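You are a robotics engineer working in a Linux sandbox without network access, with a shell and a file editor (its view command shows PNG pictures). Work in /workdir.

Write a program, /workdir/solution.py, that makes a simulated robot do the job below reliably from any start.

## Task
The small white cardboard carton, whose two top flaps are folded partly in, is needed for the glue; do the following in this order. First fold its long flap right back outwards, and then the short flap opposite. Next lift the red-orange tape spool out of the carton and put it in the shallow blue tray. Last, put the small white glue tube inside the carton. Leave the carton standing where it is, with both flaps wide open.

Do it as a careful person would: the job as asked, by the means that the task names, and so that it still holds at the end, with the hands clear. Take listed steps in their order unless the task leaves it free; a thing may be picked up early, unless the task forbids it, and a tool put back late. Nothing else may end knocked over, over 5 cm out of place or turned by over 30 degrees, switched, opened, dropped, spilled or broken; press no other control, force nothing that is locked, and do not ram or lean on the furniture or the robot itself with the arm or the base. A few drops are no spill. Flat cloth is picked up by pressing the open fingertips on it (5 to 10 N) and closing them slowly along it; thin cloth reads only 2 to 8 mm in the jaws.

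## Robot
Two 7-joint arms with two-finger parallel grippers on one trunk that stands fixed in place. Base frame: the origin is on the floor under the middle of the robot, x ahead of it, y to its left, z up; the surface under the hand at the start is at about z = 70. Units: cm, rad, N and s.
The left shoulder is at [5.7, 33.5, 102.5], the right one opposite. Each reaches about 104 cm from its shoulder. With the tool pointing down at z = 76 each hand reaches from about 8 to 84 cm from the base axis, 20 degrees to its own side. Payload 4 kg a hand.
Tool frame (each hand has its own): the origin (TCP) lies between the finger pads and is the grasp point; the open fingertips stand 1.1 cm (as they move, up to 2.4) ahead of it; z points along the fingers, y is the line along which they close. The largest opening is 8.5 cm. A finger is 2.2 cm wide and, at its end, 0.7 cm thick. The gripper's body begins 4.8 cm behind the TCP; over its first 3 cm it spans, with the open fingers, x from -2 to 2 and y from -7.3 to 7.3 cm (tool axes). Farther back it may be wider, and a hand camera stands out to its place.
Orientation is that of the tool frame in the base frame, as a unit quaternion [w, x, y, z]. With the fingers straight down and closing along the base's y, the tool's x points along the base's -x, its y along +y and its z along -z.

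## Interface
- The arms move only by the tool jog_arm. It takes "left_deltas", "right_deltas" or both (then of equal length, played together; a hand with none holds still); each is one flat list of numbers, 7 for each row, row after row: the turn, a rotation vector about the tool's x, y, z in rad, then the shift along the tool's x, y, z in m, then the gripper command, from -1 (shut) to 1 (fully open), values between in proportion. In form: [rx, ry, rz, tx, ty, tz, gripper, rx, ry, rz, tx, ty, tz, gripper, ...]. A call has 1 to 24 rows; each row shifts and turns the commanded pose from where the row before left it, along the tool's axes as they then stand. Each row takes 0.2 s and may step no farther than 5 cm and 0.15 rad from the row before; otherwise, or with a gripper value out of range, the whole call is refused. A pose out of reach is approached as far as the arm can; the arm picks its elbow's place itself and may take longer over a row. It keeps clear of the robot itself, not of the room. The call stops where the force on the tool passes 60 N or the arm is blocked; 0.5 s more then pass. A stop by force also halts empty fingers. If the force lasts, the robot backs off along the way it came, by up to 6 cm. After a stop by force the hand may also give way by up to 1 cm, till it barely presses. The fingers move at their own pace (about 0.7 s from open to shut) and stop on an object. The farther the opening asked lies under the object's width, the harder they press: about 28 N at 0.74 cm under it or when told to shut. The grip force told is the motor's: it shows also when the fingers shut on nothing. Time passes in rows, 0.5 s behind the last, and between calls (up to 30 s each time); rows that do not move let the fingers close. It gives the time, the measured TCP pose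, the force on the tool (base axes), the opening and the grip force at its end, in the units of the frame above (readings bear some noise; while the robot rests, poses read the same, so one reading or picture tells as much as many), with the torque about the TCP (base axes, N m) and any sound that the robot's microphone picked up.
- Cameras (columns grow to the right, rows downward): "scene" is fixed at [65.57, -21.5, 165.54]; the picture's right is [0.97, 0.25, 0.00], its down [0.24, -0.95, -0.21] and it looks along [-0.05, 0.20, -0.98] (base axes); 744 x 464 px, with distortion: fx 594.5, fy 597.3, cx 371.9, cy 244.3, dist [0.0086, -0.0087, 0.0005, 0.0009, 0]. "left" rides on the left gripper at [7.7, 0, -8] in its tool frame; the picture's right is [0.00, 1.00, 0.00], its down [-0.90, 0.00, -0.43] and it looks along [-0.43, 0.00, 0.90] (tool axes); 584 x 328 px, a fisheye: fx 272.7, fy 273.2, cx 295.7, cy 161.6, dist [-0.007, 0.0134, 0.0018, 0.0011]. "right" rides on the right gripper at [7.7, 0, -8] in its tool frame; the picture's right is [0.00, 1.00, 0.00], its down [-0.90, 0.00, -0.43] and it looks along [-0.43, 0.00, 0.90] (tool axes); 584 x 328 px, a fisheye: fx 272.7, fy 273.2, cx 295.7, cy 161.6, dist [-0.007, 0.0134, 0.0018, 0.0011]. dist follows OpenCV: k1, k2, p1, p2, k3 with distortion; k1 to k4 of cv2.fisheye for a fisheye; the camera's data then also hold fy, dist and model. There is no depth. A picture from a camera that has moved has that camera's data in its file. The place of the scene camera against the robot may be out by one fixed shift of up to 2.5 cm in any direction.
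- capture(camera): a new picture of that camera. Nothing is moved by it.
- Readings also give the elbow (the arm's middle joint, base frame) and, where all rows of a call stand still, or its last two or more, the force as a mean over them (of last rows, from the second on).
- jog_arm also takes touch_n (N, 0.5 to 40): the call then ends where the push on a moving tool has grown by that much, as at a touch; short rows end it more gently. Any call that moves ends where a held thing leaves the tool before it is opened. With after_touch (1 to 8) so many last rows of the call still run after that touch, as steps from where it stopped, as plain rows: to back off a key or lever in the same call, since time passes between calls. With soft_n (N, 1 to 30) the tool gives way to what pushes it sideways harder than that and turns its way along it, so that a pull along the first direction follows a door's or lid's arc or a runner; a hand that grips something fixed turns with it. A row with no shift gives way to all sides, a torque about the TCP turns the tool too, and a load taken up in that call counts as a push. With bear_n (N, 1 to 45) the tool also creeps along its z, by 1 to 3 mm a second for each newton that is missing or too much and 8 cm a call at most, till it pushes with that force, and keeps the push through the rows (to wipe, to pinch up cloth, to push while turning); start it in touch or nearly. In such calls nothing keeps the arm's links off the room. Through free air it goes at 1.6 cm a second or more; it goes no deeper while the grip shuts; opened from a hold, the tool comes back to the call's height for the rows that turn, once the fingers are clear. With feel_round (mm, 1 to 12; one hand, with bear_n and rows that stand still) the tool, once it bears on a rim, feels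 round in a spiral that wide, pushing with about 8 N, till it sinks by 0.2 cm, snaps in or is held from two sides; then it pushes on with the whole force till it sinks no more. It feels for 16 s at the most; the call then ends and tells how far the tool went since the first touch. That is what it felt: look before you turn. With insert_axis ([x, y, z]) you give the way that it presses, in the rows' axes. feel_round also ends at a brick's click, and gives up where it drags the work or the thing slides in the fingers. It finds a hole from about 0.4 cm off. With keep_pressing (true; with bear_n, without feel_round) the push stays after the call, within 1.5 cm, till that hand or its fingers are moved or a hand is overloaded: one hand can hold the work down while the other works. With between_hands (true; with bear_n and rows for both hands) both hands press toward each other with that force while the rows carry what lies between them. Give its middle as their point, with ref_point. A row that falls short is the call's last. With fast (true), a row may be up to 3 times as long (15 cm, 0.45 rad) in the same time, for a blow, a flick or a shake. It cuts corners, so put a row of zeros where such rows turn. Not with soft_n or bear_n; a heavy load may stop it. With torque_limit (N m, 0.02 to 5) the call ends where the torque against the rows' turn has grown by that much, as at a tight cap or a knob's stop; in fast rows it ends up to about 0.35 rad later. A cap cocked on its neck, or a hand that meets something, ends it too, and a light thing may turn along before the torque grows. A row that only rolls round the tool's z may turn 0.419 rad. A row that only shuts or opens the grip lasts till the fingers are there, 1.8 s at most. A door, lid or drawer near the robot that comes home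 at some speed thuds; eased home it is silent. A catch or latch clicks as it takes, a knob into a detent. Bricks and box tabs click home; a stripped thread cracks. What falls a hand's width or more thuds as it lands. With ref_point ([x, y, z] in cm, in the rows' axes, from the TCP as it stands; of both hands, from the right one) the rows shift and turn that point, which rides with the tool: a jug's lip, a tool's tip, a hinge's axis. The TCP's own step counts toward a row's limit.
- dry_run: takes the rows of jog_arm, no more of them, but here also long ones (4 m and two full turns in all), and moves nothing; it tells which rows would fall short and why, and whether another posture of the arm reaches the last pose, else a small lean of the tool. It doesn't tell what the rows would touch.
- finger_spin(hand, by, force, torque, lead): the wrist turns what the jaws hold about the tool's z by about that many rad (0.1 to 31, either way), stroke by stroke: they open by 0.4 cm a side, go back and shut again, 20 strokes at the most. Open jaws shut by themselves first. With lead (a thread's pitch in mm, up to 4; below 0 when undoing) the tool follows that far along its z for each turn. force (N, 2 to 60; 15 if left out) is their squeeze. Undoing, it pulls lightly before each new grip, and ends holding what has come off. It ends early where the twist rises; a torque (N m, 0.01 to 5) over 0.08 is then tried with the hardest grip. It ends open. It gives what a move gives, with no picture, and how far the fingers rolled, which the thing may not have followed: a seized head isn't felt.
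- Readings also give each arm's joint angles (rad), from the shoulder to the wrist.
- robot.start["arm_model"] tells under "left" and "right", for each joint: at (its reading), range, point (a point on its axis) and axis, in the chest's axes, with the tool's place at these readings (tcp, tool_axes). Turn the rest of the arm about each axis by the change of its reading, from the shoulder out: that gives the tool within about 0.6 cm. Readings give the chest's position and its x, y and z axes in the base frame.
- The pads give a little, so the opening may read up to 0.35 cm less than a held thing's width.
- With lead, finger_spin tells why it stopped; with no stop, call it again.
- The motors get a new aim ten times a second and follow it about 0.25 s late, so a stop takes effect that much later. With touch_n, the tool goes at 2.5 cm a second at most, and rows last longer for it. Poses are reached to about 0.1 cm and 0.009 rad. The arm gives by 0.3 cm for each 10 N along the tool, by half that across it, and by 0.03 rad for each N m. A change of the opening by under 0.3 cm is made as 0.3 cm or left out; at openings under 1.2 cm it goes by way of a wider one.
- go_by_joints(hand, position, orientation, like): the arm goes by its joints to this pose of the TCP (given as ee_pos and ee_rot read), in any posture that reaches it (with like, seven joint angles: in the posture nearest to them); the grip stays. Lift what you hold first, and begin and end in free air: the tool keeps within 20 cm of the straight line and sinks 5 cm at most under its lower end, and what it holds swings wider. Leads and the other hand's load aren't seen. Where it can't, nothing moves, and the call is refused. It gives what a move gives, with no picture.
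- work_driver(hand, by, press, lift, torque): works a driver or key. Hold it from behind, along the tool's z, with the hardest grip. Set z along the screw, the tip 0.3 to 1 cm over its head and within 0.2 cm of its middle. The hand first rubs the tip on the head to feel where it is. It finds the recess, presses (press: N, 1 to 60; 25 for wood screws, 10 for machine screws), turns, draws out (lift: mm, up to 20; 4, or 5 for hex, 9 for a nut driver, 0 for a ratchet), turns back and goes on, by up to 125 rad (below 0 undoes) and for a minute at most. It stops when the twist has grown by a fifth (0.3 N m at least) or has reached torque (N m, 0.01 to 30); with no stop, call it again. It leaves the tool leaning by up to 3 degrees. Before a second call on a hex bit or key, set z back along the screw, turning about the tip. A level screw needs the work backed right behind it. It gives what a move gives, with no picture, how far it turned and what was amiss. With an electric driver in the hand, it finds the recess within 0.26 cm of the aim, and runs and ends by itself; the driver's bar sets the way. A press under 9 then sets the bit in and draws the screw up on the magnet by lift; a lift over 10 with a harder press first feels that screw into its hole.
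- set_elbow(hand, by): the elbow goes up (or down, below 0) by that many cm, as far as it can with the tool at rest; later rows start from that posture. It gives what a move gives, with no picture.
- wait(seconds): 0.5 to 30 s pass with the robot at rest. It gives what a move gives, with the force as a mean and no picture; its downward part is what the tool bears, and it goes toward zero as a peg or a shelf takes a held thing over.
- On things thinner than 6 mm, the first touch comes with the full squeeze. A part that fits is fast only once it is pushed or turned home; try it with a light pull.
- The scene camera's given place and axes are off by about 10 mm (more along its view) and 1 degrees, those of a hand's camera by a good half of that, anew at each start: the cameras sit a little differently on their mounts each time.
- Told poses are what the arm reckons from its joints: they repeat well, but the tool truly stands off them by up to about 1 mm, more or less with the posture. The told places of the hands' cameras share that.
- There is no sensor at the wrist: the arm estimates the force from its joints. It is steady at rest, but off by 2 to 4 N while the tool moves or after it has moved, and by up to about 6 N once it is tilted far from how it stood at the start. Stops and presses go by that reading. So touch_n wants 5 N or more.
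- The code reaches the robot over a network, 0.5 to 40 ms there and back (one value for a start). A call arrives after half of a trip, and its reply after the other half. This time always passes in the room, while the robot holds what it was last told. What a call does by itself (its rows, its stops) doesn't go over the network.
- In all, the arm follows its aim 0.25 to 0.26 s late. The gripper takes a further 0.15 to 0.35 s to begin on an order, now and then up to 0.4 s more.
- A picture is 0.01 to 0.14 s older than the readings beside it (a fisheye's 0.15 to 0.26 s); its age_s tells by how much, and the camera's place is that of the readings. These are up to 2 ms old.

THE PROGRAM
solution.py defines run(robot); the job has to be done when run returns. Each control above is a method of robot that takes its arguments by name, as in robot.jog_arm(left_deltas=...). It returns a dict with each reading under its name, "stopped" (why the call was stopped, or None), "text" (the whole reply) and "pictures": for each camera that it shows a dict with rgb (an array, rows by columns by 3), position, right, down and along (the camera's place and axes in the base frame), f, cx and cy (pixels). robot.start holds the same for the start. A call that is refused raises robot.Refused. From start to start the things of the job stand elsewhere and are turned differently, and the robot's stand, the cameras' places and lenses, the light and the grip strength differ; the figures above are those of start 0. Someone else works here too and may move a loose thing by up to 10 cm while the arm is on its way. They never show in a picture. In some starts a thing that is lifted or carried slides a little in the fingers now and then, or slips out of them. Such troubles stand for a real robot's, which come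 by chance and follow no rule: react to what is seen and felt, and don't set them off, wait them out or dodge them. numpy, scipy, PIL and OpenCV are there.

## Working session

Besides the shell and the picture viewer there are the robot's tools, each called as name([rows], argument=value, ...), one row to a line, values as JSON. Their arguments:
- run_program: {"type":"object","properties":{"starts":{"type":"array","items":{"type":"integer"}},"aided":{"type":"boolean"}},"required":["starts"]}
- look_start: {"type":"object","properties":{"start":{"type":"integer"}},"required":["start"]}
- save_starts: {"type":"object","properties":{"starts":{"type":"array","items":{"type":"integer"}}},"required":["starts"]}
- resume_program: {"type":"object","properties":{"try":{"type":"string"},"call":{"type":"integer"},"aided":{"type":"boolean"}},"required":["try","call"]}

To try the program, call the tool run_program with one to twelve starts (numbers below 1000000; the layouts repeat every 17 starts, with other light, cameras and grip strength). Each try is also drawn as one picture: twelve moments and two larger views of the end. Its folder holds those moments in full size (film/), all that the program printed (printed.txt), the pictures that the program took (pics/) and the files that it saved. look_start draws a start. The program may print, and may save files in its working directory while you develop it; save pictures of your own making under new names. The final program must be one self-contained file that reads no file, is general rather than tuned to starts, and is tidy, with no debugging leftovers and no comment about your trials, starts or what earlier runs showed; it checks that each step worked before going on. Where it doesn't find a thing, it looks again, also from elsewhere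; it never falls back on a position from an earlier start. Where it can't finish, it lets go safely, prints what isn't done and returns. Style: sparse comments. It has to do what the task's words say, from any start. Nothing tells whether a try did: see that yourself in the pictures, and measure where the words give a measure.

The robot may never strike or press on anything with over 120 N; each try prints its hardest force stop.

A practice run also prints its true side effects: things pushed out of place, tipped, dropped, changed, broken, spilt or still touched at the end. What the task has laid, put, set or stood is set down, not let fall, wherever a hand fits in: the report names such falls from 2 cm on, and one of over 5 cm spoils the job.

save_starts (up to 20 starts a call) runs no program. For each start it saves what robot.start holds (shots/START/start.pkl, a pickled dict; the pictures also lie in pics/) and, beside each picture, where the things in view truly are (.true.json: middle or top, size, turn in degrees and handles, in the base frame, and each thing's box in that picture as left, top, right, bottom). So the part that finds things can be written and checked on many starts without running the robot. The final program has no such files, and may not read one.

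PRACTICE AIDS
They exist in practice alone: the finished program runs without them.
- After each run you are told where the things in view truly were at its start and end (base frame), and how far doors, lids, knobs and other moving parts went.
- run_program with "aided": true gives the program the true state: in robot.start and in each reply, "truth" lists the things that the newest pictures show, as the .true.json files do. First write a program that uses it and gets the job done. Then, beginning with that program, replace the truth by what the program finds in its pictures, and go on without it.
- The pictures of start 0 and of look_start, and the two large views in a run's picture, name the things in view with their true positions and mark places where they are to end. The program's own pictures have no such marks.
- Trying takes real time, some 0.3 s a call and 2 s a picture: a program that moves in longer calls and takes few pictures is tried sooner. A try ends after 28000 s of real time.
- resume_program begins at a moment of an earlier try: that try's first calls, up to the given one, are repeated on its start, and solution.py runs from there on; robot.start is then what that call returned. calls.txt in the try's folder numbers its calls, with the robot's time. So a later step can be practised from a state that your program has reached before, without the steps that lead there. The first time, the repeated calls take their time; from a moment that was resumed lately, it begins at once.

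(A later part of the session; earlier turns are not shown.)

View /workdir/dev/retries_050.png

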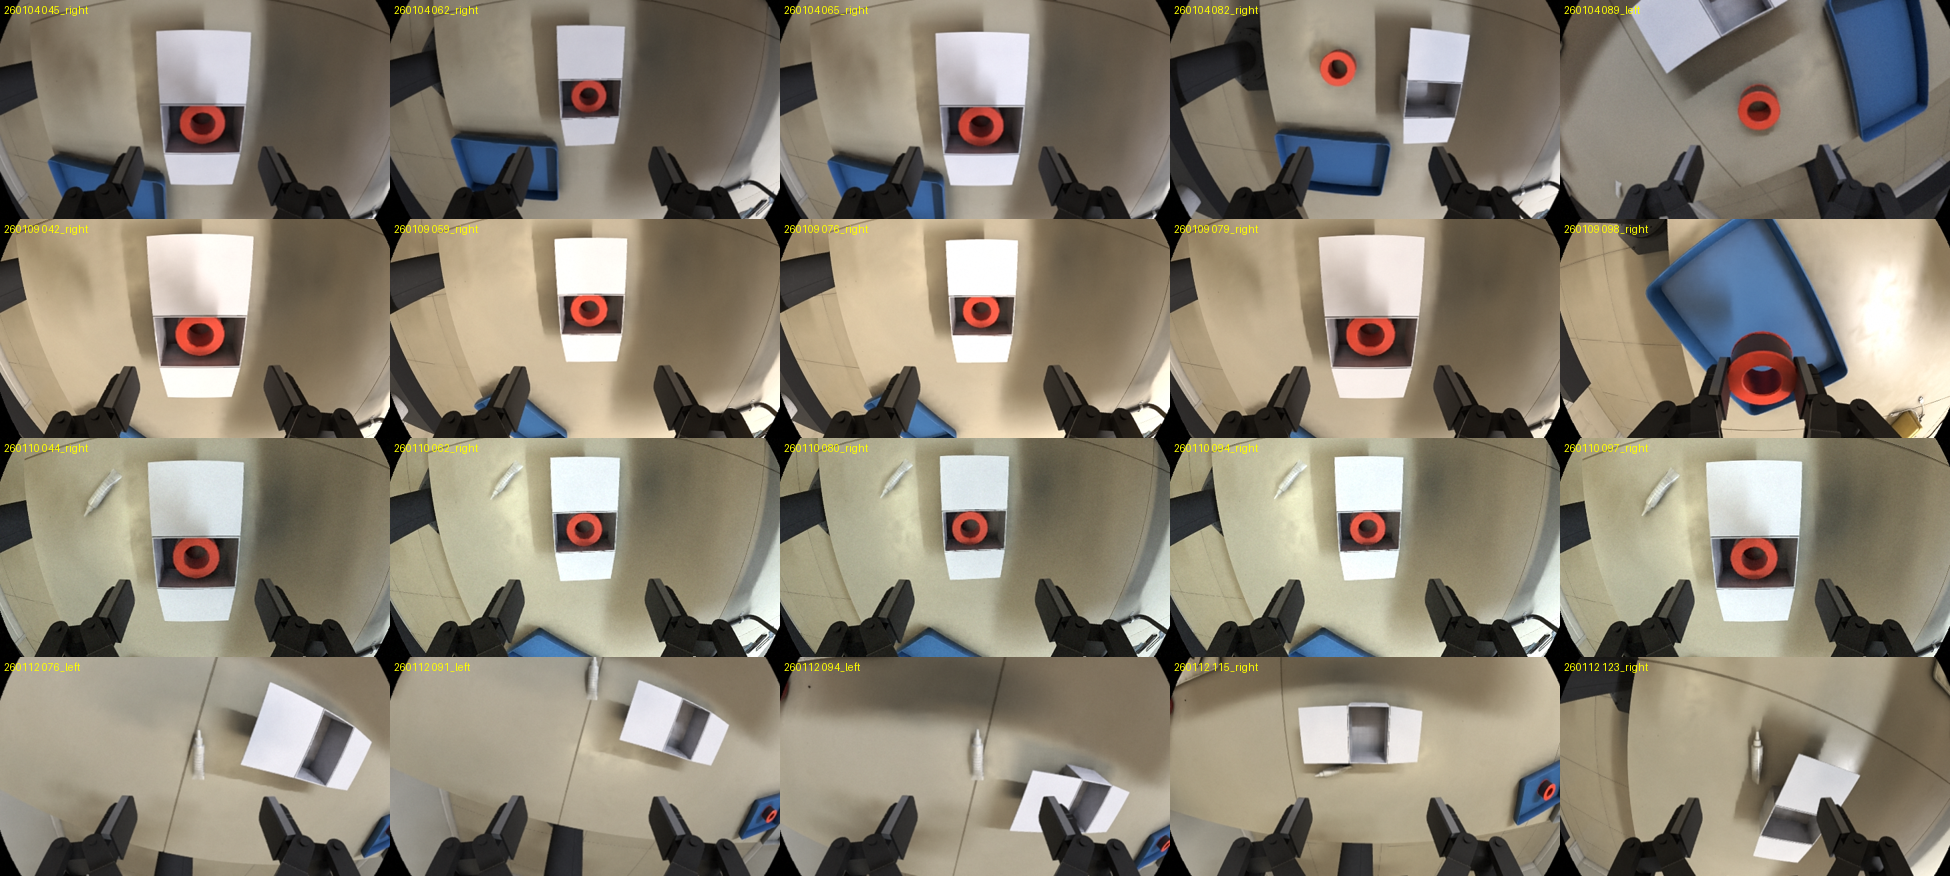

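run_program(starts=[260113,260114,260115,260116,260117,260118,260119,260120,260121,260122,260123,260124])

```text
start 260113: the program ran to its end; ended at 130 s after 85 calls; force stops 0; side effects: none; picture: runs/051_start260113/film.png
truly, at the start (base frame, cm): white box lid middle [78.0, 5.7, 76.8], turned to 125.0 degrees (shut 175.0, open 0.0); white box flap middle [78.0, 3.6, 75.9], turned to -125.0 degrees (shut -170.0, open 0.0); orange tape spool middle [78.0, 5.0, 71.4], turned -90.0 degrees; board tray top [77.5, -15.7, 70.2], turned 97.0 degrees; white glue tube middle [69.5, 22.3, 70.5], turned -62.0 degrees; white card box middle [78.0, 5.0, 72.1], turned 0.0 degrees; blue board tray middle [77.5, -15.7, 71.2], turned 97.0 degrees
truly, at the end (base frame, cm): white box lid middle [78.1, 10.7, 74.3], turned to 2.2 degrees (shut 175.0, open 0.0); white box flap middle [78.1, 0.6, 74.3], turned to -3.8 degrees (shut -170.0, open 0.0); orange tape spool middle [77.5, -15.4, 71.5], turned -35.0 degrees; board tray top [77.5, -15.7, 70.2], turned 98.0 degrees; white glue tube middle [78.2, 5.1, 70.6], turned 0.0 degrees; white card box middle [78.1, 5.1, 72.1], turned 0.0 degrees; grey scrap tray middle [61.3, -60.2, 71.2], turned -90.0 degrees; steel alcohol dish middle [73.2, -55.2, 71.6], turned -90.0 degrees
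truly, parts that move: white box lid turns from 175 (shut) to 0 (open) degrees: 125 at the start, 2.2 to 125 on the way, 2.2 at the end; white box flap turns from -170 (shut) to 0 (open) degrees: -125 at the start, -125 to -3.8 on the way, -3.8 at the end
The job is done.

start 260114: the program ran to its end; ended at 153 s after 103 calls; force stops 0; side effects: none; picture: runs/051_start260114/film.png
truly, at the start (base frame, cm): white box lid middle [73.0, -4.3, 76.8], turned to 125.0 degrees (shut 175.0, open 0.0); white box flap middle [73.0, -6.4, 75.9], turned to -125.0 degrees (shut -170.0, open 0.0); orange tape spool middle [73.0, -5.0, 71.4], turned -90.0 degrees; board tray top [59.9, -42.7, 70.2], turned -48.0 degrees; white glue tube middle [57.9, 20.5, 70.5], turned -38.0 degrees; white card box middle [73.0, -5.0, 72.1], turned 0.0 degrees; blue board tray middle [59.9, -42.7, 71.2], turned -48.0 degrees
truly, at the end (base frame, cm): white box lid middle [72.9, 0.6, 74.4], turned to 4.6 degrees (shut 175.0, open 0.0); white box flap middle [73.0, -9.6, 74.3], turned to -3.7 degrees (shut -170.0, open 0.0); orange tape spool middle [59.9, -42.2, 71.5], turned -94.0 degrees; board tray top [59.9, -42.7, 70.2], turned -48.0 degrees; white glue tube middle [72.9, -5.0, 70.6], turned -1.0 degrees; white card box middle [72.9, -5.1, 72.1], turned 0.0 degrees; blue board tray middle [59.9, -42.7, 71.2], turned -48.0 degrees; grey scrap tray middle [56.3, -70.2, 71.2], turned -90.0 degrees; steel alcohol dish middle [68.2, -65.2, 71.6], turned -90.0 degrees
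truly, parts that move: white box lid turns from 175 (shut) to 0 (open) degrees: 125 at the start, 4.6 to 125 on the way, 4.6 at the end; white box flap turns from -170 (shut) to 0 (open) degrees: -125 at the start, -125 to -3.7 on the way, -3.7 at the end; pliers handle turns from 0 (shut) to 38 (open) degrees: 0 at the start, 0 to 0 on the way, 0 at the end; near board catch slides from 0 (shut) to 1 (open) mm: -0 at the start, -0 to -0 on the way, -0 at the end; foil tape tail turns from 0 (shut) to 100 (open) degrees: -0.2 at the start, -0.2 to -0.2 on the way, -0.2 at the end; foil tape tail turns from 0 (shut) to 100 (open) degrees: -0.2 at the start, -0.2 to -0.2 on the way, -0.2 at the end; foil tape tail turns from 0 (shut) to 100 (open) degrees: 0.2 at the start, 0.2 to 0.2 on the way, 0.2 at the end; curved tweezers arm turns from 0 (shut) to 4 (open) degrees: -0 at the start, -0 to -0 on the way, -0 at the end
The job is done.

start 260115: the program ran to its end; ended at 130 s after 85 calls; force stops 0; side effects: none; picture: runs/051_start260115/film.png
truly, at the start (base frame, cm): white box lid middle [73.0, -4.3, 76.8], turned to 125.0 degrees (shut 175.0, open 0.0); white box flap middle [73.0, -6.4, 75.9], turned to -125.0 degrees (shut -170.0, open 0.0); orange tape spool middle [73.0, -5.0, 71.4], turned -90.0 degrees; board tray top [59.7, -35.9, 70.2], turned -176.0 degrees; white glue tube middle [58.8, 15.5, 70.5], turned 176.0 degrees; white card box middle [73.0, -5.0, 72.1], turned 0.0 degrees; blue board tray middle [59.7, -35.9, 71.2], turned -176.0 degrees; steel alcohol dish middle [68.2, -65.2, 71.6], turned -90.0 degrees; narrow charger lead tip middle [84.3, -49.3, 70.3], turned 179.0 degrees; grey scrap tray middle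 [56.3, -70.2, 71.2], turned -90.0 degrees
truly, at the end (base frame, cm): white box lid middle [73.0, 0.6, 74.2], turned to 0.6 degrees (shut 175.0, open 0.0); white box flap middle [72.9, -9.5, 74.2], turned to -0.7 degrees (shut -170.0, open 0.0); orange tape spool middle [60.0, -36.2, 71.5], turned -90.0 degrees; board tray top [59.7, -35.9, 70.2], turned -176.0 degrees; white glue tube middle [73.2, -5.0, 70.6], turned 179.0 degrees; white card box middle [72.9, -5.0, 72.1], turned 0.0 degrees; blue board tray middle [59.7, -35.9, 71.2], turned -176.0 degrees; grey scrap tray middle [56.3, -70.2, 71.2], turned -90.0 degrees; steel alcohol dish middle [68.2, -65.2, 71.6], turned -90.0 degrees
truly, parts that move: white box lid turns from 175 (shut) to 0 (open) degrees: 125 at the start, 0.6 to 125 on the way, 0.6 at the end; white box flap turns from -170 (shut) to 0 (open) degrees: -125 at the start, -125 to -0.7 on the way, -0.7 at the end; pliers handle turns from 0 (shut) to 38 (open) degrees: 0 at the start, 0 to 0 on the way, 0 at the end; curved tweezers arm turns from 0 (shut) to 4 (open) degrees: -0 at the start, -0 to -0 on the way, -0 at the end
The job is done.

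start 260116: the program ran to its end; ended at 184 s after 121 calls; force stops 0; side effects: none; picture: runs/051_start260116/film.png
truly, at the start (base frame, cm): white box lid middle [68.0, -4.3, 76.8], turned to 125.0 degrees (shut 175.0, open 0.0); white box flap middle [68.0, -6.4, 75.9], turned to -125.0 degrees (shut -170.0, open 0.0); orange tape spool middle [68.0, -5.0, 71.4], turned -90.0 degrees; board tray top [52.7, -38.1, 70.2], turned -142.0 degrees; white glue tube middle [54.8, 36.7, 70.5], turned 91.0 degrees; white card box middle [68.0, -5.0, 72.1], turned 0.0 degrees; blue board tray middle [52.7, -38.1, 71.2], turned -142.0 degrees
truly, at the end (base frame, cm): white box lid middle [68.0, 0.6, 74.3], turned to 2.7 degrees (shut 175.0, open 0.0); white box flap middle [68.1, -9.5, 74.2], turned to -3.0 degrees (shut -170.0, open 0.0); orange tape spool middle [53.0, -38.1, 71.5], turned -90.0 degrees; board tray top [52.7, -38.1, 70.2], turned -142.0 degrees; white glue tube middle [68.0, -5.1, 70.6], turned 0.0 degrees; white card box middle [68.0, -5.0, 72.1], turned 0.0 degrees; blue board tray middle [52.7, -38.1, 71.2], turned -142.0 degrees; grey scrap tray middle [51.3, -70.2, 71.2], turned -90.0 degrees; empty red can middle [76.6, 40.4, 76.8], turned -132.0 degrees; steel alcohol dish middle [63.2, -65.2, 71.6], turned -90.0 degrees
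truly, parts that move: white box lid turns from 175 (shut) to 0 (open) degrees: 125 at the start, 2.7 to 125 on the way, 2.7 at the end; white box flap turns from -170 (shut) to 0 (open) degrees: -125 at the start, -125 to -3 on the way, -3 at the end; pliers handle turns from 0 (shut) to 38 (open) degrees: 0 at the start, 0 to 0 on the way, 0 at the end; curved tweezers arm turns from 0 (shut) to 4 (open) degrees: -0 at the start, -0 to -0 on the way, -0 at the end
The job is done.

start 260117: the program ran to its end; ended at 135 s after 87 calls; force stops 0; side effects: none; picture: runs/051_start260117/film.png
truly, at the start (base frame, cm): white box lid middle [73.0, -4.3, 76.8], turned to 125.0 degrees (shut 175.0, open 0.0); white box flap middle [73.0, -6.4, 75.9], turned to -125.0 degrees (shut -170.0, open 0.0); orange tape spool middle [73.0, -5.0, 71.4], turned -90.0 degrees; board tray top [71.9, -19.3, 70.2], turned 15.0 degrees; white glue tube middle [66.3, 31.3, 70.5], turned -103.0 degrees; white card box middle [73.0, -5.0, 72.1], turned 0.0 degrees; empty red can middle [81.6, 40.4, 76.8], turned -132.0 degrees; blue board tray middle [71.9, -19.3, 71.2], turned 15.0 degrees; white backlight panel middle [91.7, 27.6, 71.3], turned -128.0 degrees
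truly, at the end (base frame, cm): white box lid middle [73.1, 0.6, 74.2], turned to 1.4 degrees (shut 175.0, open 0.0); white box flap middle [73.0, -9.6, 74.2], turned to -1.7 degrees (shut -170.0, open 0.0); orange tape spool middle [72.1, -19.6, 71.5], turned -90.0 degrees; board tray top [71.9, -19.3, 70.2], turned 15.0 degrees; white glue tube middle [73.1, -5.1, 70.6], turned 180.0 degrees; white card box middle [73.1, -5.1, 72.1], turned 0.0 degrees; grey scrap tray middle [56.3, -70.2, 71.2], turned -90.0 degrees; steel alcohol dish middle [68.2, -65.2, 71.6], turned -90.0 degrees
truly, parts that move: white box lid turns from 175 (shut) to 0 (open) degrees: 125 at the start, 1.4 to 125 on the way, 1.4 at the end; white box flap turns from -170 (shut) to 0 (open) degrees: -125 at the start, -125 to -1.7 on the way, -1.7 at the end
The job is done.

start 260118: the program ran to its end; ended at 156 s after 101 calls; force stops 0; side effects: tape spool tipped; picture: runs/051_start260118/film.png
truly, at the start (base frame, cm): white box lid middle [78.0, 5.7, 76.8], turned to 125.0 degrees (shut 175.0, open 0.0); white box flap middle [78.0, 3.6, 75.9], turned to -125.0 degrees (shut -170.0, open 0.0); orange tape spool middle [78.0, 5.0, 71.4], turned -90.0 degrees; board tray top [62.6, -37.2, 70.2], turned -67.0 degrees; white glue tube middle [68.4, 20.6, 70.5], turned 166.0 degrees; white card box middle [78.0, 5.0, 72.1], turned 0.0 degrees
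truly, at the end (base frame, cm): white box lid middle [78.0, 10.7, 74.3], turned to 2.3 degrees (shut 175.0, open 0.0); white box flap middle [78.1, 0.5, 74.2], turned to -2.4 degrees (shut -170.0, open 0.0); orange tape spool middle [61.4, -34.0, 71.5], turned -104.0 degrees; board tray top [62.6, -37.2, 70.2], turned -67.0 degrees; white glue tube middle [78.1, 5.0, 70.6], turned 179.0 degrees; white card box middle [78.0, 5.0, 72.1], turned 1.0 degrees; blue board tray middle [62.6, -37.2, 71.2], turned -67.0 degrees; grey scrap tray middle [61.3, -60.2, 71.2], turned -90.0 degrees; steel alcohol dish middle [73.2, -55.2, 71.6], turned -90.0 degrees
truly, parts that move: white box lid turns from 175 (shut) to 0 (open) degrees: 125 at the start, 2.3 to 125 on the way, 2.3 at the end; white box flap turns from -170 (shut) to 0 (open) degrees: -125 at the start, -125 to -2.4 on the way, -2.4 at the end; pliers handle turns from 0 (shut) to 38 (open) degrees: 0 at the start, 0 to 0 on the way, 0 at the end; foil tape tail turns from 0 (shut) to 100 (open) degrees: -0.2 at the start, -0.2 to -0.2 on the way, -0.2 at the end; foil tape tail turns from 0 (shut) to 100 (open) degrees: 0.2 at the start, 0.2 to 0.2 on the way, 0.2 at the end; curved tweezers arm turns from 0 (shut) to 4 (open) degrees: -0 at the start, -0 to -0 on the way, -0 at the end; foil tape tail turns from 0 (shut) to 100 (open) degrees: -0.2 at the start, -0.2 to -0.2 on the way, -0.2 at the end
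The job is done.

start 260119: the program ran to its end; ended at 137 s after 88 calls; force stops 0; side effects: none; picture: runs/051_start260119/film.png
truly, at the start (base frame, cm): white box lid middle [73.0, -4.3, 76.8], turned to 125.0 degrees (shut 175.0, open 0.0); white box flap middle [73.0, -6.4, 75.9], turned to -125.0 degrees (shut -170.0, open 0.0); orange tape spool middle [73.0, -5.0, 71.4], turned -90.0 degrees; board tray top [73.2, -33.8, 70.2], turned 113.0 degrees; white glue tube middle [57.3, 21.2, 70.5], turned -19.0 degrees; white card box middle [73.0, -5.0, 72.1], turned 0.0 degrees; blue board tray middle [73.2, -33.8, 71.2], turned 113.0 degrees
truly, at the end (base frame, cm): white box lid middle [73.1, 0.7, 74.3], turned to 2.6 degrees (shut 175.0, open 0.0); white box flap middle [73.0, -9.5, 74.2], turned to -1.5 degrees (shut -170.0, open 0.0); orange tape spool middle [73.6, -34.1, 71.5], turned -91.0 degrees; board tray top [73.2, -33.8, 70.2], turned 113.0 degrees; white glue tube middle [73.1, -4.9, 70.6], turned -3.0 degrees; white card box middle [73.1, -5.0, 72.1], turned -1.0 degrees; grey scrap tray middle [56.3, -70.2, 71.2], turned -90.0 degrees; blue board tray middle [73.2, -33.8, 71.2], turned 113.0 degrees; steel alcohol dish middle [68.2, -65.2, 71.6], turned -90.0 degrees
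truly, parts that move: white box lid turns from 175 (shut) to 0 (open) degrees: 125 at the start, 2.6 to 125 on the way, 2.6 at the end; white box flap turns from -170 (shut) to 0 (open) degrees: -125 at the start, -125 to -1.5 on the way, -1.5 at the end; pliers handle turns from 0 (shut) to 38 (open) degrees: 0 at the start, 0 to 0 on the way, 0 at the end; foil tape tail turns from 0 (shut) to 100 (open) degrees: -0.2 at the start, -0.2 to -0.2 on the way, -0.2 at the end; foil tape tail turns from 0 (shut) to 100 (open) degrees: -0.2 at the start, -0.2 to -0.2 on the way, -0.2 at the end; foil tape tail turns from 0 (shut) to 100 (open) degrees: 0.2 at the start, 0.2 to 0.2 on the way, 0.2 at the end; curved tweezers arm turns from 0 (shut) to 4 (open) degrees: -0 at the start, -0 to -0 on the way, -0 at the end
The job is done.

start 260120: the program ran to its end; ended at 142 s after 89 calls; force stops 0; side effects: none; picture: runs/051_start260120/film.png
truly, at the start (base frame, cm): white box lid middle [73.0, 0.7, 76.8], turned to 125.0 degrees (shut 175.0, open 0.0); white box flap middle [73.0, -1.4, 75.9], turned to -125.0 degrees (shut -170.0, open 0.0); orange tape spool middle [73.0, 0.0, 71.4], turned -90.0 degrees; board tray top [70.4, -19.2, 70.2], turned -171.0 degrees; white glue tube middle [73.1, 27.2, 70.5], turned 59.0 degrees; white card box middle [73.0, 0.0, 72.1], turned 0.0 degrees; blue board tray middle [70.4, -19.2, 71.2], turned -171.0 degrees
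truly, at the end (base frame, cm): white box lid middle [73.0, 5.6, 74.2], turned to 0.9 degrees (shut 175.0, open 0.0); white box flap middle [73.0, -4.6, 74.2], turned to -1.3 degrees (shut -170.0, open 0.0); orange tape spool middle [70.4, -19.1, 71.5], turned -167.0 degrees; board tray top [70.4, -19.2, 70.2], turned -171.0 degrees; white glue tube middle [72.9, -0.1, 70.6], turned 1.0 degrees; white card box middle [73.0, -0.1, 72.1], turned 0.0 degrees; grey scrap tray middle [56.3, -65.2, 71.2], turned -90.0 degrees; steel alcohol dish middle [68.2, -60.2, 71.6], turned -90.0 degrees
truly, parts that move: white box lid turns from 175 (shut) to 0 (open) degrees: 125 at the start, 0.9 to 125 on the way, 0.9 at the end; white box flap turns from -170 (shut) to 0 (open) degrees: -125 at the start, -125 to -1.3 on the way, -1.3 at the end; pliers handle turns from 0 (shut) to 38 (open) degrees: 0 at the start, 0 to 0 on the way, 0 at the end; near board catch slides from 0 (shut) to 1 (open) mm: -0 at the start, -0 to -0 on the way, -0 at the end
The job is done.

start 260121: the program ran to its end; ended at 140 s after 87 calls; force stops 0; side effects: none; picture: runs/051_start260121/film.png
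truly, at the start (base frame, cm): white box lid middle [73.0, 0.7, 76.8], turned to 125.0 degrees (shut 175.0, open 0.0); white box flap middle [73.0, -1.4, 75.9], turned to -125.0 degrees (shut -170.0, open 0.0); orange tape spool middle [73.0, 0.0, 71.4], turned -90.0 degrees; board tray top [58.5, -13.9, 70.2], turned 175.0 degrees; white glue tube middle [57.9, 40.6, 70.5], turned 124.0 degrees; white card box middle [73.0, 0.0, 72.1], turned 0.0 degrees; blue board tray middle [58.5, -13.9, 71.2], turned 175.0 degrees
truly, at the end (base frame, cm): white box lid middle [73.1, 5.6, 74.3], turned to 2.4 degrees (shut 175.0, open 0.0); white box flap middle [73.0, -4.5, 74.2], turned to -2.8 degrees (shut -170.0, open 0.0); orange tape spool middle [58.2, -13.6, 71.5], turned -162.0 degrees; board tray top [58.5, -13.9, 70.2], turned 175.0 degrees; white glue tube middle [73.1, 0.1, 70.6], turned 179.0 degrees; white card box middle [73.0, 0.0, 72.1], turned 0.0 degrees; grey scrap tray middle [56.3, -65.2, 71.2], turned -90.0 degrees; steel alcohol dish middle [68.2, -60.2, 71.6], turned -90.0 degrees; blue board tray middle [58.5, -13.9, 71.2], turned 175.0 degrees
truly, parts that move: white box lid turns from 175 (shut) to 0 (open) degrees: 125 at the start, 2.4 to 125 on the way, 2.4 at the end; white box flap turns from -170 (shut) to 0 (open) degrees: -125 at the start, -125 to -2.8 on the way, -2.8 at the end
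The job is done.

start 260122: the program ran to its end; ended at 159 s after 104 calls; force stops 0; side effects: none; picture: runs/051_start260122/film.png
truly, at the start (base frame, cm): white box lid middle [73.0, 5.7, 76.8], turned to 125.0 degrees (shut 175.0, open 0.0); white box flap middle [73.0, 3.6, 75.9], turned to -125.0 degrees (shut -170.0, open 0.0); orange tape spool middle [73.0, 5.0, 71.4], turned -90.0 degrees; board tray top [74.2, -18.8, 70.2], turned 60.0 degrees; white glue tube middle [60.6, 45.8, 70.5], turned -52.0 degrees; white card box middle [73.0, 5.0, 72.1], turned 0.0 degrees; blue board tray middle [74.2, -18.8, 71.2], turned 60.0 degrees
truly, at the end (base frame, cm): white box lid middle [73.1, 10.6, 74.3], turned to 2.7 degrees (shut 175.0, open 0.0); white box flap middle [73.2, 0.4, 74.2], turned to -1.4 degrees (shut -170.0, open 0.0); orange tape spool middle [74.4, -18.6, 71.5], turned -168.0 degrees; board tray top [74.2, -18.8, 70.2], turned 60.0 degrees; white glue tube middle [73.1, 5.1, 70.6], turned 1.0 degrees; white card box middle [73.1, 5.0, 72.1], turned 0.0 degrees; grey scrap tray middle [56.3, -60.2, 71.2], turned -90.0 degrees; steel alcohol dish middle [68.2, -55.2, 71.6], turned -90.0 degrees; sponge middle [68.0, -65.8, 71.6]; blue phone cover middle [57.5, -74.5, 71.1], turned 0.0 degrees
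truly, parts that move: white box lid turns from 175 (shut) to 0 (open) degrees: 125 at the start, 2.7 to 125 on the way, 2.7 at the end; white box flap turns from -170 (shut) to 0 (open) degrees: -125 at the start, -125 to -1.4 on the way, -1.4 at the end
The job is done.

start 260123: the program ran to its end; ended at 130 s after 85 calls; force stops 0; side effects: none; picture: runs/051_start260123/film.png
truly, at the start (base frame, cm): white box lid middle [73.0, -4.3, 76.8], turned to 125.0 degrees (shut 175.0, open 0.0); white box flap middle [73.0, -6.4, 75.9], turned to -125.0 degrees (shut -170.0, open 0.0); orange tape spool middle [73.0, -5.0, 71.4], turned -90.0 degrees; board tray top [62.8, -38.5, 70.2], turned 17.0 degrees; white glue tube middle [59.0, 12.3, 70.5], turned 14.0 degrees; white card box middle [73.0, -5.0, 72.1], turned 0.0 degrees; blue board tray middle [62.8, -38.5, 71.2], turned 17.0 degrees; empty red can middle [81.6, 40.4, 76.8], turned -132.0 degrees
truly, at the end (base frame, cm): white box lid middle [73.0, 0.6, 74.3], turned to 2.3 degrees (shut 175.0, open 0.0); white box flap middle [73.0, -9.6, 74.2], turned to -1.3 degrees (shut -170.0, open 0.0); orange tape spool middle [62.9, -38.7, 71.5], turned -90.0 degrees; board tray top [62.8, -38.5, 70.2], turned 17.0 degrees; white glue tube middle [73.0, -5.1, 70.6], turned -1.0 degrees; white card box middle [73.0, -5.1, 72.1], turned 0.0 degrees; blue board tray middle [62.8, -38.5, 71.2], turned 17.0 degrees; grey scrap tray middle [56.3, -70.2, 71.2], turned -90.0 degrees; steel alcohol dish middle [68.2, -65.2, 71.6], turned -90.0 degrees
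truly, parts that move: white box lid turns from 175 (shut) to 0 (open) degrees: 125 at the start, 2.3 to 125 on the way, 2.3 at the end; white box flap turns from -170 (shut) to 0 (open) degrees: -125 at the start, -125 to -1.3 on the way, -1.3 at the end; pliers handle turns from 0 (shut) to 38 (open) degrees: 0 at the start, 0 to 0 on the way, 0 at the end
The job is done.

start 260124: the program ran to its end; ended at 296 s after 178 calls; force stops 0; side effects: none; picture: runs/051_start260124/film.png
truly, at the start (base frame, cm): white box lid middle [73.0, 5.7, 76.8], turned to 125.0 degrees (shut 175.0, open 0.0); white box flap middle [73.0, 3.6, 75.9], turned to -125.0 degrees (shut -170.0, open 0.0); orange tape spool middle [73.0, 5.0, 71.4], turned -90.0 degrees; board tray top [65.6, -12.0, 70.2], turned 95.0 degrees; white glue tube middle [66.1, 6.1, 70.5], turned 74.0 degrees; white card box middle [73.0, 5.0, 72.1], turned 0.0 degrees; blue board tray middle [65.6, -12.0, 71.2], turned 95.0 degrees
truly, at the end (base frame, cm): white box lid middle [73.1, 10.4, 75.2], turned to 20.6 degrees (shut 175.0, open 0.0); white box flap middle [73.1, 0.4, 74.3], turned to -3.4 degrees (shut -170.0, open 0.0); orange tape spool middle [65.4, -12.0, 71.5], turned -160.0 degrees; board tray top [65.6, -12.0, 70.2], turned 95.0 degrees; white glue tube middle [73.1, 4.9, 70.6], turned -180.0 degrees; white card box middle [73.1, 4.9, 72.1], turned 0.0 degrees; grey scrap tray middle [56.3, -60.2, 71.2], turned -90.0 degrees; steel alcohol dish middle [68.2, -55.2, 71.6], turned -90.0 degrees; sponge middle [68.0, -65.8, 71.6]
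truly, parts that move: white box lid turns from 175 (shut) to 0 (open) degrees: 125 at the start, 2.6 to 125 on the way, 20.6 at the end; white box flap turns from -170 (shut) to 0 (open) degrees: -125 at the start, -125 to -3.4 on the way, -3.4 at the end; pliers handle turns from 0 (shut) to 38 (open) degrees: 0 at the start, 0 to 0 on the way, 0 at the end
Stopped: the long flap does not stay folded back. Not done: checking that both flaps are still wide open.
```

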